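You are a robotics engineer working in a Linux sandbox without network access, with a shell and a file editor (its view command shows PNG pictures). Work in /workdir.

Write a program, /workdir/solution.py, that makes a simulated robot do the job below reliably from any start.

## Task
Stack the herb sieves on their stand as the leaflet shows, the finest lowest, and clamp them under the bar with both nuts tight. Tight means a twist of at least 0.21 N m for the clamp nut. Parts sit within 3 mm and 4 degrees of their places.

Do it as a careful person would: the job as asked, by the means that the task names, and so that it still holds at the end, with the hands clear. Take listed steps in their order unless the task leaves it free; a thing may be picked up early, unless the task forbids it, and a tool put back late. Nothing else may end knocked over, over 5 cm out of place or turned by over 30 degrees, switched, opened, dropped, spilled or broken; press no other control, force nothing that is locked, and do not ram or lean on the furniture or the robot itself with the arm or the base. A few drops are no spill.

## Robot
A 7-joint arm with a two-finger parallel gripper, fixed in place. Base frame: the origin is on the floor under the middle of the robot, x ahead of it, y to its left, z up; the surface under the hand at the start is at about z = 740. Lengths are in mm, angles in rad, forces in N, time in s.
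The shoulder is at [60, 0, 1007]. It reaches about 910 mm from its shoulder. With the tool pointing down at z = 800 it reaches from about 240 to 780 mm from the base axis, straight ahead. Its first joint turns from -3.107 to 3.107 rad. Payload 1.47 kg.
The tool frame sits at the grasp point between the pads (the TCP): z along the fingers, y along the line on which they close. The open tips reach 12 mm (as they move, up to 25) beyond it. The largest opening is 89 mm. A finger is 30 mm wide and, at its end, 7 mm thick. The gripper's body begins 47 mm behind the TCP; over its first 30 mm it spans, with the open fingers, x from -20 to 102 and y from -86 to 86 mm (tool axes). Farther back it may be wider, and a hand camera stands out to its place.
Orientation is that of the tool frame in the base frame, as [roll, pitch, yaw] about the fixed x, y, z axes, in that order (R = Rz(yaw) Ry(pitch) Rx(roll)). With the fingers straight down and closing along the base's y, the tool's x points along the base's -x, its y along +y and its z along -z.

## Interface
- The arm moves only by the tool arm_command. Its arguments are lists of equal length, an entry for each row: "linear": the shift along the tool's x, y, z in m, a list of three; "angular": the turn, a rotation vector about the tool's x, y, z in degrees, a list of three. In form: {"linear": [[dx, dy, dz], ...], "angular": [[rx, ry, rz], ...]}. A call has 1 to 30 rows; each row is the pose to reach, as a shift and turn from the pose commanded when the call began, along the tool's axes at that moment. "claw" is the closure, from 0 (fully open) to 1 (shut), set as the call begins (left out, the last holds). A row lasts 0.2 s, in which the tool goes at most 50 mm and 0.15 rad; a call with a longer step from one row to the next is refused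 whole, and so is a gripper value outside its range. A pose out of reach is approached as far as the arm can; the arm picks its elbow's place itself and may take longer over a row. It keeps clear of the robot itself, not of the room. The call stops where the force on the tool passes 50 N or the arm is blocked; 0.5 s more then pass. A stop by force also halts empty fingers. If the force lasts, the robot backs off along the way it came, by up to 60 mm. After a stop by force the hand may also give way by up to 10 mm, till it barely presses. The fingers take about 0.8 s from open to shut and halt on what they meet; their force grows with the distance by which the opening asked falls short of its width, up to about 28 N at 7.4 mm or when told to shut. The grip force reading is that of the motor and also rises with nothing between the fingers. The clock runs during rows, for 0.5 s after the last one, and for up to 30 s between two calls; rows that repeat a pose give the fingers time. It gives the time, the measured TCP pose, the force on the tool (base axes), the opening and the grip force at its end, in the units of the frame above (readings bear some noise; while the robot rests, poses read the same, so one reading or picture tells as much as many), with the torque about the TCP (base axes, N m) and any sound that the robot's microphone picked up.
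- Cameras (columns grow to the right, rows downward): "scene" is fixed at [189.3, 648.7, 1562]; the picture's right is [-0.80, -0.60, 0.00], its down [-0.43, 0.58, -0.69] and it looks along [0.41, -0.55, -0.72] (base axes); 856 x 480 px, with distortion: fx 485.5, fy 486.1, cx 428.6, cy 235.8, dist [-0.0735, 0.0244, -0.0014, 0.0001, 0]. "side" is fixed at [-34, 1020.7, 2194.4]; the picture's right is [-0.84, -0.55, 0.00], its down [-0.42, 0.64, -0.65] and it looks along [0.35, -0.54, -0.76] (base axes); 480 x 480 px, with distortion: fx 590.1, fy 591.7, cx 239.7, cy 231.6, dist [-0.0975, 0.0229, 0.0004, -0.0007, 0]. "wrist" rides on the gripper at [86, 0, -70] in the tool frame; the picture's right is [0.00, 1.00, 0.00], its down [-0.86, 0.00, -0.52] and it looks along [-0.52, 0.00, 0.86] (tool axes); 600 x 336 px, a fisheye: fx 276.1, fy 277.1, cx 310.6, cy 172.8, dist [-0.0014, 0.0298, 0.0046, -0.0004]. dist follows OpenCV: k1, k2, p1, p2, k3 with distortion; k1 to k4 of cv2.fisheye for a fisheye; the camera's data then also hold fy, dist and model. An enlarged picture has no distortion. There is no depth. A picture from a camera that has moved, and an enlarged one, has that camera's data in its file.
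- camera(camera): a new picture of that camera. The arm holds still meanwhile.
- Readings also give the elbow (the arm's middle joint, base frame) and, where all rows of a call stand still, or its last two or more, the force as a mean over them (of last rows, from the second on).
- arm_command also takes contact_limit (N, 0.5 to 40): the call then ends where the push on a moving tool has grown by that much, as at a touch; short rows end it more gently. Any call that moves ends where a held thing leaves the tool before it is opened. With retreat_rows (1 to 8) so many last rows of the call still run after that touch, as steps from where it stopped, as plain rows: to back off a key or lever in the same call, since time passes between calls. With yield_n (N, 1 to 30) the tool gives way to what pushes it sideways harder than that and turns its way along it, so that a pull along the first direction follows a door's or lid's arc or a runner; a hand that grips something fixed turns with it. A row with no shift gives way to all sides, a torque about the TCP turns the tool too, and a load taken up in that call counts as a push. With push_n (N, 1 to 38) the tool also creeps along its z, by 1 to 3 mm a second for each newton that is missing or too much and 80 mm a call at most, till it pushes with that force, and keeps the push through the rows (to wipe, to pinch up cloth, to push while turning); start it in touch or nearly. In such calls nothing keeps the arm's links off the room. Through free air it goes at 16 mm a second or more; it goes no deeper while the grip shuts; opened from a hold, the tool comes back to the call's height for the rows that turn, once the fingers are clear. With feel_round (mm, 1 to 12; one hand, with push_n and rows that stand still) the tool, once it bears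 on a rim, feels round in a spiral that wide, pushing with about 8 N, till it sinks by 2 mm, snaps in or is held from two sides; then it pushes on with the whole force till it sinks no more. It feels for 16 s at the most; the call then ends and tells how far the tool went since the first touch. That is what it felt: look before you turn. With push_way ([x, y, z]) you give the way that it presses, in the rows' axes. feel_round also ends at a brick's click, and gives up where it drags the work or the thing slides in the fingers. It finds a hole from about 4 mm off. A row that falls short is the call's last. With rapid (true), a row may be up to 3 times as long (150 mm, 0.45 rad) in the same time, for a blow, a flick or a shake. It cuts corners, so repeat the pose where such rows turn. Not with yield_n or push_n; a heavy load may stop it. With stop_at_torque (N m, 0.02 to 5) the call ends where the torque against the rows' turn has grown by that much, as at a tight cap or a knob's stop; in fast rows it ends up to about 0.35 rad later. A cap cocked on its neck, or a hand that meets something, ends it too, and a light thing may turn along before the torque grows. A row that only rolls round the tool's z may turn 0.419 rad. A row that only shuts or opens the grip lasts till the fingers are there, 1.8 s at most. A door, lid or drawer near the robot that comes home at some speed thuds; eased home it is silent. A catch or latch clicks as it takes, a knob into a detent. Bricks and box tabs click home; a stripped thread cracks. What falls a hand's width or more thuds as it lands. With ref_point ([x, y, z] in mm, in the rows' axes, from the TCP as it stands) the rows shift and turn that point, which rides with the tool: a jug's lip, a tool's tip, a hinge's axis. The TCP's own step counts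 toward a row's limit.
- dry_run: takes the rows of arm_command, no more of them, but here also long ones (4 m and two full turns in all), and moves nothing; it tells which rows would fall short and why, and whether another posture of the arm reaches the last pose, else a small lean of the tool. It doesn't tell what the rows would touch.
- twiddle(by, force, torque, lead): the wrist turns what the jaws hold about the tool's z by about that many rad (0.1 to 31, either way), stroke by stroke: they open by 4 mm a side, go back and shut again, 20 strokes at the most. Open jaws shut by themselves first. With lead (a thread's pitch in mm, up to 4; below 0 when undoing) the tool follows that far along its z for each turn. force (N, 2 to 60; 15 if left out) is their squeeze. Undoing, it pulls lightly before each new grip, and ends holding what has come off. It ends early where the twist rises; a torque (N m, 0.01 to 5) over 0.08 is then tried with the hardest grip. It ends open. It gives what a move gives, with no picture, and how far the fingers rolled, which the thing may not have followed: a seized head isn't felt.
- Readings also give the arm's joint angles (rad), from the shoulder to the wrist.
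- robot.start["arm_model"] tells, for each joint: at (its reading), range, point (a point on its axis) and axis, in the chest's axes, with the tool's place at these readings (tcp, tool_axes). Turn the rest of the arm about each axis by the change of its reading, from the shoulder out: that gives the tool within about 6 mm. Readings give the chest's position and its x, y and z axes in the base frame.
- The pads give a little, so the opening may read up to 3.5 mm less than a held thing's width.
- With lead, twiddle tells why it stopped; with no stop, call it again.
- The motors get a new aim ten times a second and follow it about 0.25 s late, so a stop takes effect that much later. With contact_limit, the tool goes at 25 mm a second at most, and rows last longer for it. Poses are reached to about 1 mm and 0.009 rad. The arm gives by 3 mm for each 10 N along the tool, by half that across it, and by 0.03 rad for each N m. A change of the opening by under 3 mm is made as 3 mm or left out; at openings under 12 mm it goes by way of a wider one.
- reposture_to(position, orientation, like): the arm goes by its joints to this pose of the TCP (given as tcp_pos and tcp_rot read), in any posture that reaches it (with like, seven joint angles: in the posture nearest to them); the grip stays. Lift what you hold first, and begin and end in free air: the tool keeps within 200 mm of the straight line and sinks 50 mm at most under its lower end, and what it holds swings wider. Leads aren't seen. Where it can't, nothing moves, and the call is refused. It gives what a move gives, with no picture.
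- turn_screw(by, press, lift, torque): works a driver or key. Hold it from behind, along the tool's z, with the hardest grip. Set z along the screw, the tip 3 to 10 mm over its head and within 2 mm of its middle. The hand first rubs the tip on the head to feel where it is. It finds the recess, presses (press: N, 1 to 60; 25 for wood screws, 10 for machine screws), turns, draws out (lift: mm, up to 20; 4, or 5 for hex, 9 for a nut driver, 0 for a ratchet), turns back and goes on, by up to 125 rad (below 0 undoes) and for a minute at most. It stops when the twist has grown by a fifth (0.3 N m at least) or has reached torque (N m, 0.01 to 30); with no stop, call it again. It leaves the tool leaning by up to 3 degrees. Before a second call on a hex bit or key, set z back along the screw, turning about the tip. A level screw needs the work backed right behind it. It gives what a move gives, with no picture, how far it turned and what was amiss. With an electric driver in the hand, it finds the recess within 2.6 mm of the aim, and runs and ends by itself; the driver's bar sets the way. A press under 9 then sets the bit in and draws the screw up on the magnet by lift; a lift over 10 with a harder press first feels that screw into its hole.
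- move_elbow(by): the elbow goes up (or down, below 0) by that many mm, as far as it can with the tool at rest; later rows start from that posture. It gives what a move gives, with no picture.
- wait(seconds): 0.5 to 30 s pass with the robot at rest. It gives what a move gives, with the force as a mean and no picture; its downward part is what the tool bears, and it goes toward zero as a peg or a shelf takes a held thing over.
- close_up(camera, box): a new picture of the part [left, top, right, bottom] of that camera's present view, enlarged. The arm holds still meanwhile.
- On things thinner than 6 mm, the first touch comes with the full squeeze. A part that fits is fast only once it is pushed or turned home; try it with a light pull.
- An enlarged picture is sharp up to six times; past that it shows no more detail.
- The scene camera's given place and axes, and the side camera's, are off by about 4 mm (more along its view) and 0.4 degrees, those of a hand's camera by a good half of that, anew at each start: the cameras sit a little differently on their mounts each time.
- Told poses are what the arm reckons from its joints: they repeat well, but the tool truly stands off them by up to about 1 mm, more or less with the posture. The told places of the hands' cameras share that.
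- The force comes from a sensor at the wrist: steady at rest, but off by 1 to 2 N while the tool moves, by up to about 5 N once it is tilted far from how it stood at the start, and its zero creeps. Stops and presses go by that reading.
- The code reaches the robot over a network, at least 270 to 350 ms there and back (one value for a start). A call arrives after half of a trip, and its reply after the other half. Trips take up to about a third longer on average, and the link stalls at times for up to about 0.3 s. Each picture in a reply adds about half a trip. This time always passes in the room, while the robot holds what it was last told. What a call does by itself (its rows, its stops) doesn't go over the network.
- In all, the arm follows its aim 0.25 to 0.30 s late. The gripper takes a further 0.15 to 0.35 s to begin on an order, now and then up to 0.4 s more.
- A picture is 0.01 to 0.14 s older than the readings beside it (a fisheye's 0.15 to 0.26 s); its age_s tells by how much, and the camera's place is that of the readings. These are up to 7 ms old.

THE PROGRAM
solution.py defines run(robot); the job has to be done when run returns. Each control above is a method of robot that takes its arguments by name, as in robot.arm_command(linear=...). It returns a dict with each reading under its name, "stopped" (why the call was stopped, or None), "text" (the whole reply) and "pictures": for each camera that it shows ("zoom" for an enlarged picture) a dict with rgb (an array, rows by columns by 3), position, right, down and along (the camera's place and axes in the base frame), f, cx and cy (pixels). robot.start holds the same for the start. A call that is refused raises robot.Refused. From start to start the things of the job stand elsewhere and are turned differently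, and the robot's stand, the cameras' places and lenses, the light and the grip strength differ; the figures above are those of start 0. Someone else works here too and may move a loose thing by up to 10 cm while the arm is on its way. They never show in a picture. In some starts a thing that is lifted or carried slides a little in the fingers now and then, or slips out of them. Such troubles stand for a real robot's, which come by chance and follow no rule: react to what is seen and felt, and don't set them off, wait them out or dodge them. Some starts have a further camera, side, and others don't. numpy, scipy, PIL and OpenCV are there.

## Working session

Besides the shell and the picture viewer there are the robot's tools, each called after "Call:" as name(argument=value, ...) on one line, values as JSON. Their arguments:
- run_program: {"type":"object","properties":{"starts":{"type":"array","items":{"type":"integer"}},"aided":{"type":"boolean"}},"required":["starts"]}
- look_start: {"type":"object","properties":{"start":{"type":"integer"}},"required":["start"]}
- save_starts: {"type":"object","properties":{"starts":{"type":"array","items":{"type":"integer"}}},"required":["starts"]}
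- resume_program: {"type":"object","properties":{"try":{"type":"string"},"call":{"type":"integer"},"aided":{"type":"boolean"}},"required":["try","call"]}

Start 0 reads:
time: 0.0
tcp_pos: [436.6, -153.7, 1080.5]
tcp_rot: [-3.141, 0.0, -3.141]
force: [0.0, 0.0, 0.0]
torque: [0.0, 0.0, 0.0]
opening: 88.8
finger_force: 0.1
joint angles: [-0.792, -0.262, 0.349, 1.97, 0.089, 1.419, 2.672]
elbow: [52.9, 33.1, 1303.0]
chest position: [-0.0, 0.0, 1007.0]
chest axes: [[1.0, 0.0, 0.0], [0.0, 1.0, 0.0], [0.0, 0.0, 1.0]]
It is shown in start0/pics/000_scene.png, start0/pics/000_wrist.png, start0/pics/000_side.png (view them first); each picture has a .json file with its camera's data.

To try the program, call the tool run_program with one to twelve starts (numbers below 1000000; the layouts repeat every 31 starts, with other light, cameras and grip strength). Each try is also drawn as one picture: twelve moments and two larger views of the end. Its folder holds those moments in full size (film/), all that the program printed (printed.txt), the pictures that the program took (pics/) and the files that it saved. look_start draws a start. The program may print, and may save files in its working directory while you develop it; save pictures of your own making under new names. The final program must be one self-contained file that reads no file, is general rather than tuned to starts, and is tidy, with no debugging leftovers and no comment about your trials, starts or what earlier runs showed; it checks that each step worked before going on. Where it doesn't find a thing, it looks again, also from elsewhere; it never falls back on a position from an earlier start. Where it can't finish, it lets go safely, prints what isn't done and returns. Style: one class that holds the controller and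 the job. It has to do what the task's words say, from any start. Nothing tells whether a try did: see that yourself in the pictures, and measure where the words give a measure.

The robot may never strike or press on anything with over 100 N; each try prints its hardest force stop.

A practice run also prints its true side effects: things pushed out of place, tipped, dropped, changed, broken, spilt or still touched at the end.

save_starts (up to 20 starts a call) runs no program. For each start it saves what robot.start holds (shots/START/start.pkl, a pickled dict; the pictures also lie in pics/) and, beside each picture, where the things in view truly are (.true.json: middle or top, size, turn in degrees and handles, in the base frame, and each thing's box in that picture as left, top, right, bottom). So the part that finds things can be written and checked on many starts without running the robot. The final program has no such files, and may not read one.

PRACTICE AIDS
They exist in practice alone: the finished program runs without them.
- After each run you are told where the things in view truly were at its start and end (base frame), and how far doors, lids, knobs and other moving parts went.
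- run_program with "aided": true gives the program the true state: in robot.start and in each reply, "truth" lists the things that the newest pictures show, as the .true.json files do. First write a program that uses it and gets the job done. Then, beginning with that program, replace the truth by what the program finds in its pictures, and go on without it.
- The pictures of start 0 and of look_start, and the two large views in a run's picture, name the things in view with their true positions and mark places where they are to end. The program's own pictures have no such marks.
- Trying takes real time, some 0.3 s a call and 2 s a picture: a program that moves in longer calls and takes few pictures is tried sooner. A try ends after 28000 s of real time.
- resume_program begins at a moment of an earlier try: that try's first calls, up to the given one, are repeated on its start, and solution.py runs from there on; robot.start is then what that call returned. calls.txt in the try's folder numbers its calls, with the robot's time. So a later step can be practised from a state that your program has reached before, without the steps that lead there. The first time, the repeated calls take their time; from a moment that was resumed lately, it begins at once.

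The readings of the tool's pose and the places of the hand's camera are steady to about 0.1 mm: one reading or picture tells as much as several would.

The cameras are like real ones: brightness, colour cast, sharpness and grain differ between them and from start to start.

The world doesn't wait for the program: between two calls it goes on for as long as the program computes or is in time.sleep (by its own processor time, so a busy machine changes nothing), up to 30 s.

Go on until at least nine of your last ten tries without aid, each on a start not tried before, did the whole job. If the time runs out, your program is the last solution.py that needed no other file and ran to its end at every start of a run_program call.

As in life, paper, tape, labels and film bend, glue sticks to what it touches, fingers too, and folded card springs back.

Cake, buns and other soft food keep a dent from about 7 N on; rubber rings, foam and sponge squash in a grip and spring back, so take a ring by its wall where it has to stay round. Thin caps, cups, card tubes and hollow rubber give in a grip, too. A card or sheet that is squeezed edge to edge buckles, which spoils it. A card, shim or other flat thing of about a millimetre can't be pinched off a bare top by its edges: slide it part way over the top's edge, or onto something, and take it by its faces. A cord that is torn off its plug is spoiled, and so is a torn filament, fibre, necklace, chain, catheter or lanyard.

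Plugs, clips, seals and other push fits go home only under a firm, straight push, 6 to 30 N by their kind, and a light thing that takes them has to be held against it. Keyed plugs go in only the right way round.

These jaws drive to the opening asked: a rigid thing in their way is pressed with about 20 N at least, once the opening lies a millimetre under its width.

```bash
cd /workdir; ls -laR . | head -60; cat start0/pics/*.json; nproc; python3 -c "import cv2, numpy, scipy; print(cv2.__version__, numpy.__version__, scipy.__version__)"
```

```text
.:
total 16
drwxr-xr-x  4 agent agent 4096 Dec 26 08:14 .
drwxr-xr-x 22 root  root  4096 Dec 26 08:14 ..
drwxr-xr-x  2 agent agent 4096 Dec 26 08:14 pics
drwxr-xr-x  3 agent agent 4096 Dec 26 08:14 start0

./pics:
total 8
drwxr-xr-x 2 agent agent 4096 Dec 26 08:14 .
drwxr-xr-x 4 agent agent 4096 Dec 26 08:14 ..

./start0:
total 12
drwxr-xr-x 3 agent agent 4096 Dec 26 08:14 .
drwxr-xr-x 4 agent agent 4096 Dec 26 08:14 ..
drwxr-xr-x 2 agent agent 4096 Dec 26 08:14 pics

./start0/pics:
total 1124
drwxr-xr-x 2 agent agent   4096 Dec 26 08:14 .
drwxr-xr-x 3 agent agent   4096 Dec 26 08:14 ..
-rw-r--r-- 1 agent agent    276 Jan  1  1970 000_scene.json
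-rw-r--r-- 1 agent agent 512513 Jan  1  1970 000_scene.png
-rw-r--r-- 1 agent agent    276 Jan  1  1970 000_side.json
-rw-r--r-- 1 agent agent 309092 Jan  1  1970 000_side.png
-rw-r--r-- 1 agent agent    269 Jan  1  1970 000_wrist.json
-rw-r--r-- 1 agent agent 299921 Jan  1  1970 000_wrist.png
{"position": [189.3, 648.7, 1562.0], "right": [-0.8017, -0.5978, 0.0], "down": [-0.4327, 0.5803, -0.6899], "along": [0.4124, -0.5531, -0.7239], "f": 485.5, "cx": 428.6, "cy": 235.8, "fy": 486.1, "dist": [-0.0735, 0.0244, -0.0014, 0.0001, 0], "model": "radial", "age_s": 0.046}{"position": [-34.0, 1020.7, 2194.4], "right": [-0.8367, -0.5476, 0.0], "down": [-0.4184, 0.6393, -0.6452], "along": [0.3533, -0.5398, -0.764], "f": 590.1, "cx": 239.7, "cy": 231.6, "fy": 591.7, "dist": [-0.0975, 0.0229, 0.0004, -0.0007, 0], "model": "radial", "age_s": 0.026}{"position": [350.9, -155.0, 1150.0], "right": [-0.0, 1.0, 0.0008], "down": [0.8557, -0.0004, 0.5174], "along": [0.5174, 0.0007, -0.8557], "f": 276.1, "cx": 310.6, "cy": 172.8, "fy": 277.1, "dist": [-0.0014, 0.0298, 0.0046, -0.0004], "model": "fisheye", "age_s": 0.254}2
4.12.0 2.3.5 1.16.1
```

View /workdir/start0/pics/000_scene.png

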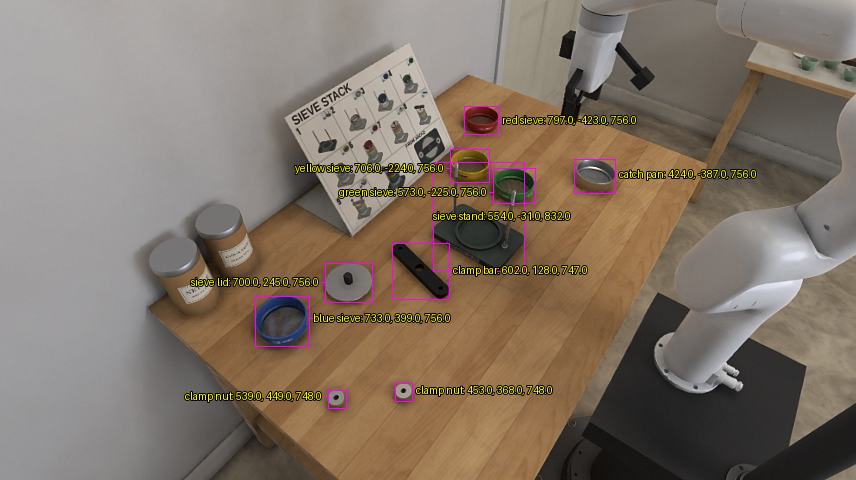

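View /workdir/start0/pics/000_wrist.png

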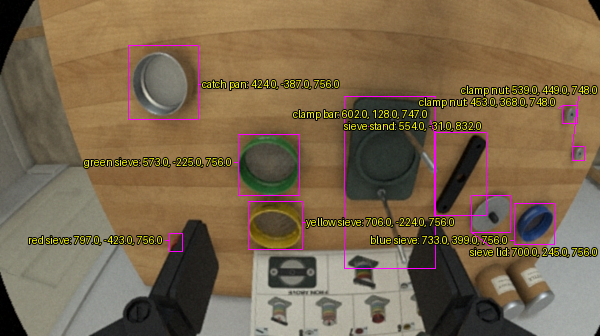

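View /workdir/start0/pics/000_side.png

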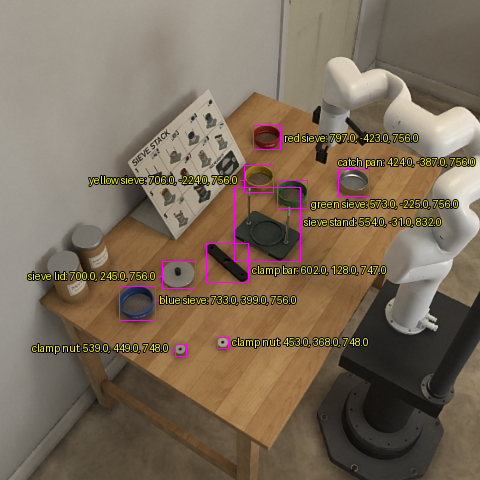

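Call:
save_starts(starts=[0,1,2,3,4,5,6,7,8,9,10,11,12,13,14,15,16,17,18,19])

```text
shots/0: start.pkl, pics/000_scene.true.json, pics/000_wrist.true.json, pics/000_side.true.json
shots/1: start.pkl, pics/000_scene.true.json, pics/000_wrist.true.json, pics/000_side.true.json
shots/2: start.pkl, pics/000_scene.true.json, pics/000_wrist.true.json, pics/000_side.true.json
shots/3: start.pkl, pics/000_scene.true.json, pics/000_wrist.true.json, pics/000_side.true.json
shots/4: start.pkl, pics/000_scene.true.json, pics/000_wrist.true.json, pics/000_side.true.json
shots/5: start.pkl, pics/000_scene.true.json, pics/000_wrist.true.json, pics/000_side.true.json
shots/6: start.pkl, pics/000_scene.true.json, pics/000_wrist.true.json, pics/000_side.true.json
shots/7: start.pkl, pics/000_scene.true.json, pics/000_wrist.true.json, pics/000_side.true.json
shots/8: start.pkl, pics/000_scene.true.json, pics/000_wrist.true.json, pics/000_side.true.json
shots/9: start.pkl, pics/000_scene.true.json, pics/000_wrist.true.json, pics/000_side.true.json
shots/10: start.pkl, pics/000_scene.true.json, pics/000_wrist.true.json, pics/000_side.true.json
shots/11: start.pkl, pics/000_scene.true.json, pics/000_wrist.true.json, pics/000_side.true.json
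shots/12: start.pkl, pics/000_scene.true.json, pics/000_wrist.true.json, pics/000_side.true.json
shots/13: start.pkl, pics/000_scene.true.json, pics/000_wrist.true.json, pics/000_side.true.json
shots/14: start.pkl, pics/000_scene.true.json, pics/000_wrist.true.json, pics/000_side.true.json
shots/15: start.pkl, pics/000_scene.true.json, pics/000_wrist.true.json, pics/000_side.true.json
shots/16: start.pkl, pics/000_scene.true.json, pics/000_wrist.true.json, pics/000_side.true.json
shots/17: start.pkl, pics/000_scene.true.json, pics/000_wrist.true.json, pics/000_side.true.json
shots/18: start.pkl, pics/000_scene.true.json, pics/000_wrist.true.json, pics/000_side.true.json
shots/19: start.pkl, pics/000_scene.true.json, pics/000_wrist.true.json, pics/000_side.true.json
```

```bash
cd /workdir; cat > solution.py <<'EOF'
import numpy as np
from PIL import Image
def run(robot):
    s = robot.start
    for k,v in s.items():
        if k!='pictures': print(k, v)
    for k,v in s['pictures'].items():
        print(k, {a:b for a,b in v.items() if a!='rgb'})
    r = robot.close_up(camera='scene', box=[275,35,465,240])
    print(r['text'])
    print({a:b for a,b in r['pictures']['zoom'].items() if a!='rgb'}, r['pictures']['zoom']['rgb'].shape)
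    r = robot.close_up(camera='scene', box=[420,140,550,280])
    r = robot.close_up(camera='scene', box=[240,230,460,420])
    r = robot.close_up(camera='scene', box=[440,90,630,220])
    r = robot.close_up(camera='wrist', box=[330,90,450,270])
    r = robot.close_up(camera='wrist', box=[230,130,310,210])
    print(r['text'])
    print({a:b for a,b in r['pictures']['zoom'].items() if a!='rgb'}, r['pictures']['zoom']['rgb'].shape)
EOF
```

```text
(no output)
```

Call:
run_program(starts=[0], aided=true)

```text
start 0: the program ran to its end; ended at 3 s after 6 calls; force stops 0; side effects: none; picture: runs/002_start0/film.png
truly, at the start (base frame, mm): sieve stand middle [554.0, -31.0, 832.0], turned 179.0 degrees; catch pan middle [424.0, -387.0, 756.0], turned 154.0 degrees; blue sieve middle [733.0, 399.0, 756.0], turned 49.0 degrees; green sieve middle [573.0, -225.0, 756.0], turned -90.0 degrees; yellow sieve middle [706.0, -224.0, 756.0], turned -80.0 degrees; red sieve middle [797.0, -423.0, 756.0], turned -132.0 degrees; sieve lid middle [700.0, 245.0, 756.0], turned 19.0 degrees; clamp bar middle [602.0, 128.0, 747.0], turned -14.0 degrees; clamp nut middle [453.0, 368.0, 748.0], turned 105.0 degrees; clamp nut middle [539.0, 449.0, 748.0], turned 139.0 degrees
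truly, at the end (base frame, mm): sieve stand middle [554.0, -31.0, 832.0], turned 179.0 degrees; catch pan middle [424.0, -387.0, 756.0], turned 154.0 degrees; blue sieve middle [733.0, 399.0, 756.0], turned 49.0 degrees; green sieve middle [573.0, -225.0, 756.0], turned -90.0 degrees; yellow sieve middle [706.0, -224.0, 756.0], turned -80.0 degrees; red sieve middle [797.0, -423.0, 756.0], turned -132.0 degrees; sieve lid middle [700.0, 245.0, 756.0], turned 19.0 degrees; clamp bar middle [602.0, 128.0, 747.0], turned -14.0 degrees; clamp nut middle [453.0, 368.0, 748.0], turned 105.0 degrees; clamp nut middle [539.0, 449.0, 748.0], turned 139.0 degrees
'centre': [539.0, 449.0, 748.0], 'size': [30.0, 30.0, 16.0], 'yaw': 139.0, 'tilt': 0, 'foot_top_z': [740.0, 756.0]}]
arm_model {'at': [-0.79255, -0.26162, 0.34872, 1.96978, 0.08954, 1.41843, 2.67297], 'range': [[-3.05433, 3.05433], [-2.02458, 2.05949], [-3.05433, 3.05433], [-0.05236, 3.15905], [-3.05433, 3.05433], [-1.65806, 3.10669], [-3.05433, 3.05433]], 'point': [[60.0, 0.0, 0.0], [60.0, 0.0, 0.0], [6.8, 54.0, 283.0], [53.0, 32.6, 295.8], [368.7, -119.3, 320.3], [368.7, -119.3, 320.3], [436.5, -153.6, 223.3]], 'axis': [[0.0, 0.0, 1.0], [0.7122, 0.702, 0.0], [-0.1816, 0.1842, 0.966], [0.4376, 0.8948, -0.0884], [0.882, -0.4463, -0.1512], [0.4515, 0.8923, 0.0001], [0.0005, -0.0002, -1.0]], 'slides': [False, False, False, False, False, False, False], 'tcp': [436.6, -153.7, 73.5], 'tool_axes': [[-1.0, -0.0002, -0.0005], [-0.0002, 1.0, -0.0002], [0.0005, -0.0002, -1.0]]}
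scene {'position': array([ 189.3,  648.7, 1562. ]), 'right': array([-0.8017, -0.5978,  0.    ]), 'down': array([-0.4327,  0.5803, -0.6899]), 'along': array([ 0.4124, -0.5531, -0.7239]), 'f': 485.5, 'cx': 428.6, 'cy': 235.8, 'fy': 486.1, 'dist': array([-0.0735,  0.0244, -0.0014,  0.0001,  0.    ]), 'model': 'radial', 'age_s': 0.046}
wrist {'position': array([ 350.9, -155. , 1150. ]), 'right': array([-0.e+00,  1.e+00,  8.e-04]), 'down': array([ 8.557e-01, -4.000e-04,  5.174e-01]), 'along': array([ 5.174e-01,  7.000e-04, -8.557e-01]), 'f': 276.1, 'cx': 310.6, 'cy': 172.8, 'fy': 277.1, 'dist': array([-0.0014,  0.0298,  0.0046, -0.0004]), 'model': 'fisheye', 'age_s': 0.254}
side {'position': array([ -34. , 1020.7, 2194.4]), 'right': array([-0.8367, -0.5476,  0.    ]), 'down': array([-0.4184,  0.6393, -0.6452]), 'along': array([ 0.3533, -0.5398, -0.764 ]), 'f': 590.1, 'cx': 239.7, 'cy': 231.6, 'fy': 591.7, 'dist': array([-0.0975,  0.0229,  0.0004, -0.0007,  0.    ]), 'model': 'radial', 'age_s': 0.026}
2.30 times; it has an f, cx and cy of its own
{'position': array([ 189.3,  648.7, 1562. ]), 'right': array([-0.8017, -0.5978,  0.    ]), 'down': array([-0.4327,  0.5803, -0.6899]), 'along': array([ 0.4124, -0.5531, -0.7239]), 'f': 1116.8, 'cx': 565.3, 'cy': 469.0, 'age_s': 0.026} (479, 856, 3)
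7.22 times; it has an f, cx and cy of its own
{'position': array([ 350.9, -155. , 1150. ]), 'right': array([-0.e+00,  1.e+00,  8.e-04]), 'down': array([ 8.557e-01, -4.000e-04,  5.174e-01]), 'along': array([ 5.174e-01,  7.000e-04, -8.557e-01]), 'f': 1994.8, 'cx': 604.3, 'cy': 321.1, 'age_s': 0.255} (600, 600, 3)
```

```bash
cd /workdir; ls -R runs/002_start0 | head -50; head -c 5000 runs/002_start0/printed.txt; echo; cat shots/0/pics/000_scene.true.json; cat runs/002_start0/calls.txt
```

```text
runs/002_start0:
calls.txt
film
film.png
pics
printed.txt
solution.py

runs/002_start0/film:
00_0s.png
01_0s.png
02_0s.png
03_0s.png
04_0s.png
05_0s.png
06_3s.png
07_3s.png
08_3s.png
09_3s.png
10_3s.png
11_3s.png

runs/002_start0/pics:
000_scene.json
000_scene.png
000_side.json
000_side.png
000_wrist.json
000_wrist.png
001_zoom.json
001_zoom.png
002_zoom.json
002_zoom.png
003_zoom.json
003_zoom.png
004_zoom.json
004_zoom.png
005_zoom.json
005_zoom.png
006_zoom.json
006_zoom.png
stopped None
text time: 0.0
tcp_pos: [436.6, -153.7, 1080.5]
tcp_rot: [-3.141, 0.0, -3.141]
force: [0.0, 0.0, 0.0]
torque: [0.0, 0.0, 0.0]
opening: 88.8
finger_force: 0.1
joint angles: [-0.792, -0.262, 0.349, 1.97, 0.089, 1.419, 2.672]
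elbow: [52.9, 33.1, 1303.0]
chest position: [-0.0, 0.0, 1007.0]
chest axes: [[1.0, 0.0, 0.0], [0.0, 1.0, 0.0], [0.0, 0.0, 1.0]]
time 0.0
tcp_pos [436.6, -153.7, 1080.5]
tcp_rot [-3.141, 0.0, -3.141]
force [0.0, 0.0, 0.0]
torque [0.0, 0.0, 0.0]
opening 88.8
finger_force 0.1
joint angles [-0.792, -0.262, 0.349, 1.97, 0.089, 1.419, 2.672]
elbow [52.9, 33.1, 1303.0]
chest position [-0.0, 0.0, 1007.0]
chest axes [[1.0, 0.0, 0.0], [0.0, 1.0, 0.0], [0.0, 0.0, 1.0]]
truth [{'name': 'sieve stand', 'centre': [554.0, -31.0, 832.0], 'size': [184.0, 124.0, 185.0], 'yaw': 179.0, 'tilt': 0, 'foot_top_z': [740.0, 925.0]}, {'name': 'catch pan', 'centre': [424.0, -387.0, 756.0], 'size': [100.0, 100.0, 33.0], 'yaw': 154.0, 'tilt': 0, 'foot_top_z': [740.0, 773.0]}, {'name': 'blue sieve', 'centre': [733.0, 399.0, 756.0], 'size': [100.0, 100.0, 33.0], 'yaw': 49.0, 'tilt': 0, 'foot_top_z': [740.0, 773.0]}, {'name': 'green sieve', 'centre': [573.0, -225.0, 756.0], 'size': [100.0, 100.0, 33.0], 'yaw': -90.0, 'tilt': 0, 'foot_top_z': [740.0, 773.0]}, {'name': 'yellow sieve', 'centre': [706.0, -224.0, 756.0], 'size': [100.0, 100.0, 33.0], 'yaw': -80.0, 'tilt': 0, 'foot_top_z': [740.0, 773.0]}, {'name': 'red sieve', 'centre': [797.0, -423.0, 756.0], 'size': [100.0, 100.0, 33.0], 'yaw': -132.0, 'tilt': 0, 'foot_top_z': [740.0, 773.0]}, {'name': 'sieve lid', 'centre': [700.0, 245.0, 756.0], 'size': [100.0, 100.0, 33.0], 'yaw': 19.0, 'tilt': 0, 'foot_top_z': [740.0, 773.0]}, {'name': 'clamp bar', 'centre': [602.0, 128.0, 747.0], 'size': [172.0, 32.0, 15.0], 'yaw': -14.0, 'tilt': 0, 'foot_top_z': [740.0, 755.0]}, {'name': 'clamp nut', 'centre': [453.0, 368.0, 748.0], 'size': [30.0, 30.0, 16.0], 'yaw': 105.0, 'tilt': 0, 'foot_top_z': [740.0, 756.0]}, {'name': 'clamp nut', 'centre': [539.0, 449.0, 748.0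], 'size': [30.0, 30.0, 16.0], 'yaw': 139.0, 'tilt': 0, 'foot_top_z': [740.0, 756.0]}]
arm_model {'at': [-0.79255, -0.26162, 0.34872, 1.96978, 0.08954, 1.41843, 2.67297], 'range': [[-3.05433, 3.05433], [-2.02458, 2.05949], [-3.05433, 3.05433], [-0.05236, 3.15905], [-3.05433, 3.05433], [-1.65806, 3.10669], [-3.05433, 3.05433]], 'point': [[60.0, 0.0, 0.0], [60.0, 0.0, 0.0], [6.8, 54.0, 283.0], [53.0, 32.6, 295.8], [368.7, -119.3, 320.3], [368.7, -119.3, 320.3], [436.5, -153.6, 223.3]], 'axis': [[0.0, 0.0, 1.0], [0.7122, 0.702, 0.0], [-0.1816, 0.1842, 0.966], [0.4376, 0.8948, -0.0884], [0.882, -0.4463, -0.1512], [0.4515, 0.8923, 0.0001], [0.0005, -0.0002, -1.0]], 'slides': [False, False, False, False, False, False, False], 'tcp': [436.6, -153.7, 73.5], 'tool_axes': [[-1.0, -0.0002, -0.0005], [-0.0002, 1.0, -0.0002], [0.0005, -0.0002, -1.0]]}
scene {'position': array([ 189.3,  648.7, 1562. ]), 'right': array([-0.8017, -0.5978,  0.    ]), 'down': array([-0.4327,  0.5803, -0.6899]), 'along': array([ 0.4124, -0.5531, -0.7239]), 'f': 485.5, 'cx': 428.6, 'cy': 235.8, 'fy': 486.1, 'dist': array([-0.0735,  0.0244, -0.0014,  0.0001,  0.    ]), 'model': 'radial', 'age_s': 0.046}
wrist {'position': array([ 350.9, -155. , 1150. ]), 'right': array([-0.e+00,  1.e+00,  8.e-04]), 'down': array([ 8.557e-01, -4.000e-04,  5.174e-01]), 'along': array([ 5.174e-01,  7.000e-04, -8.557e-01]), 'f': 276.1, 'cx': 310.6, 'cy': 172.8, 'fy': 277.1, 'dist': array([-0.0014,  0.0298,  0.0046, -0.0004]), 'model': 'fisheye', 'age_s': 0.254}
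side {'position': array([ -34. , 1020.7, 2194.4]), 'right': array([-0.8367, -0.5476,  0.    ]), 'down': array([-0.4184,  0.6393, -0.6452]), 'along': array([ 0.3533, -0.5398, -0.764 ]), 'f': 590.1, 'cx': 239.7, 'cy': 231.6, 'fy': 591.7, 'dist': array([-0.0975,  0.0229,  0.0004, -0.0007,  0.    ]), 'model': 'radial', 'age_s': 0.026}
2.30 times; it has an f, cx and cy of its own
{'position': array([ 189.3,  648.7, 1562. ]), 'right': array([-0.8017, -0.5978,  0.    ]), 'down': array([-0.4327,  0.5803, -0.6899]), 'along': array([ 0.4124, -0.5531, -0.7239]), 'f': 1116.8, 'cx': 565.3, 'cy': 469.0, 'age_s': 0.026} (479, 856, 3)
7.22 times; it has an f, cx and cy of its own
{'position': array([ 350.9, -155. , 1150. ]), 'right': array([-0.e+00,  1.e+00,  8.e-04]), 'down': array([ 8.557e-01, -4.000e-04,  5.174e-01]), 'along': array([ 5.174e-01,  7.000e-04, -8.557e-01]), 'f': 1994.8, 'cx': 604.3, 'cy': 321.1, 'age_s': 0.255} (600, 600, 3)

{"time_s": 0.0, "things": [{"name": "sieve stand", "centre": [554.0, -31.0, 832.0], "size": [184.0, 124.0, 185.0], "yaw": 179.0, "tilt": 0, "foot_top_z": [740.0, 925.0], "box": [433, 162, 524, 271]}, {"name": "catch pan", "centre": [424.0, -387.0, 756.0], "size": [100.0, 100.0, 33.0], "yaw": 154.0, "tilt": 0, "foot_top_z": [740.0, 773.0], "box": [574, 159, 615, 193]}, {"name": "blue sieve", "centre": [733.0, 399.0, 756.0], "size": [100.0, 100.0, 33.0], "yaw": 49.0, "tilt": 0, "foot_top_z": [740.0, 773.0], "box": [255, 296, 309, 346]}, {"name": "green sieve", "centre": [573.0, -225.0, 756.0], "size": [100.0, 100.0, 33.0], "yaw": -90.0, "tilt": 0, "foot_top_z": [740.0, 773.0], "box": [493, 168, 535, 203]}, {"name": "yellow sieve", "centre": [706.0, -224.0, 756.0], "size": [100.0, 100.0, 33.0], "yaw": -80.0, "tilt": 0, "foot_top_z": [740.0, 773.0], "box":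 [450, 149, 489, 182]}, {"name": "red sieve", "centre": [797.0, -423.0, 756.0], "size": [100.0, 100.0, 33.0], "yaw": -132.0, "tilt": 0, "foot_top_z": [740.0, 773.0], "box": [464, 106, 498, 134]}, {"name": "sieve lid", "centre": [700.0, 245.0, 756.0], "size": [100.0, 100.0, 33.0], "yaw": 19.0, "tilt": 0, "foot_top_z": [740.0, 773.0], "box": [325, 263, 372, 302]}, {"name": "clamp bar", "centre": [602.0, 128.0, 747.0], "size": [172.0, 32.0, 15.0], "yaw": -14.0, "tilt": 0, "foot_top_z": [740.0, 755.0], "box": [392, 243, 449, 299]}, {"name": "clamp nut", "centre": [453.0, 368.0, 748.0], "size": [30.0, 30.0, 16.0], "yaw": 105.0, "tilt": 0, "foot_top_z": [740.0, 756.0], "box": [395, 383, 412, 401]}, {"name": "clamp nut", "centre": [539.0, 449.0, 748.0], "size": [30.0, 30.0, 16.0], "yaw": 139.0, "tilt": 0, "foot_top_z": [740.0, 756.0], "box": [328, 390, 346, 408]}]}1 0.2 s close_up
2 0.6 s close_up
3 1.1 s close_up
4 1.5 s close_up
5 2.0 s close_up
6 2.4 s close_up
```

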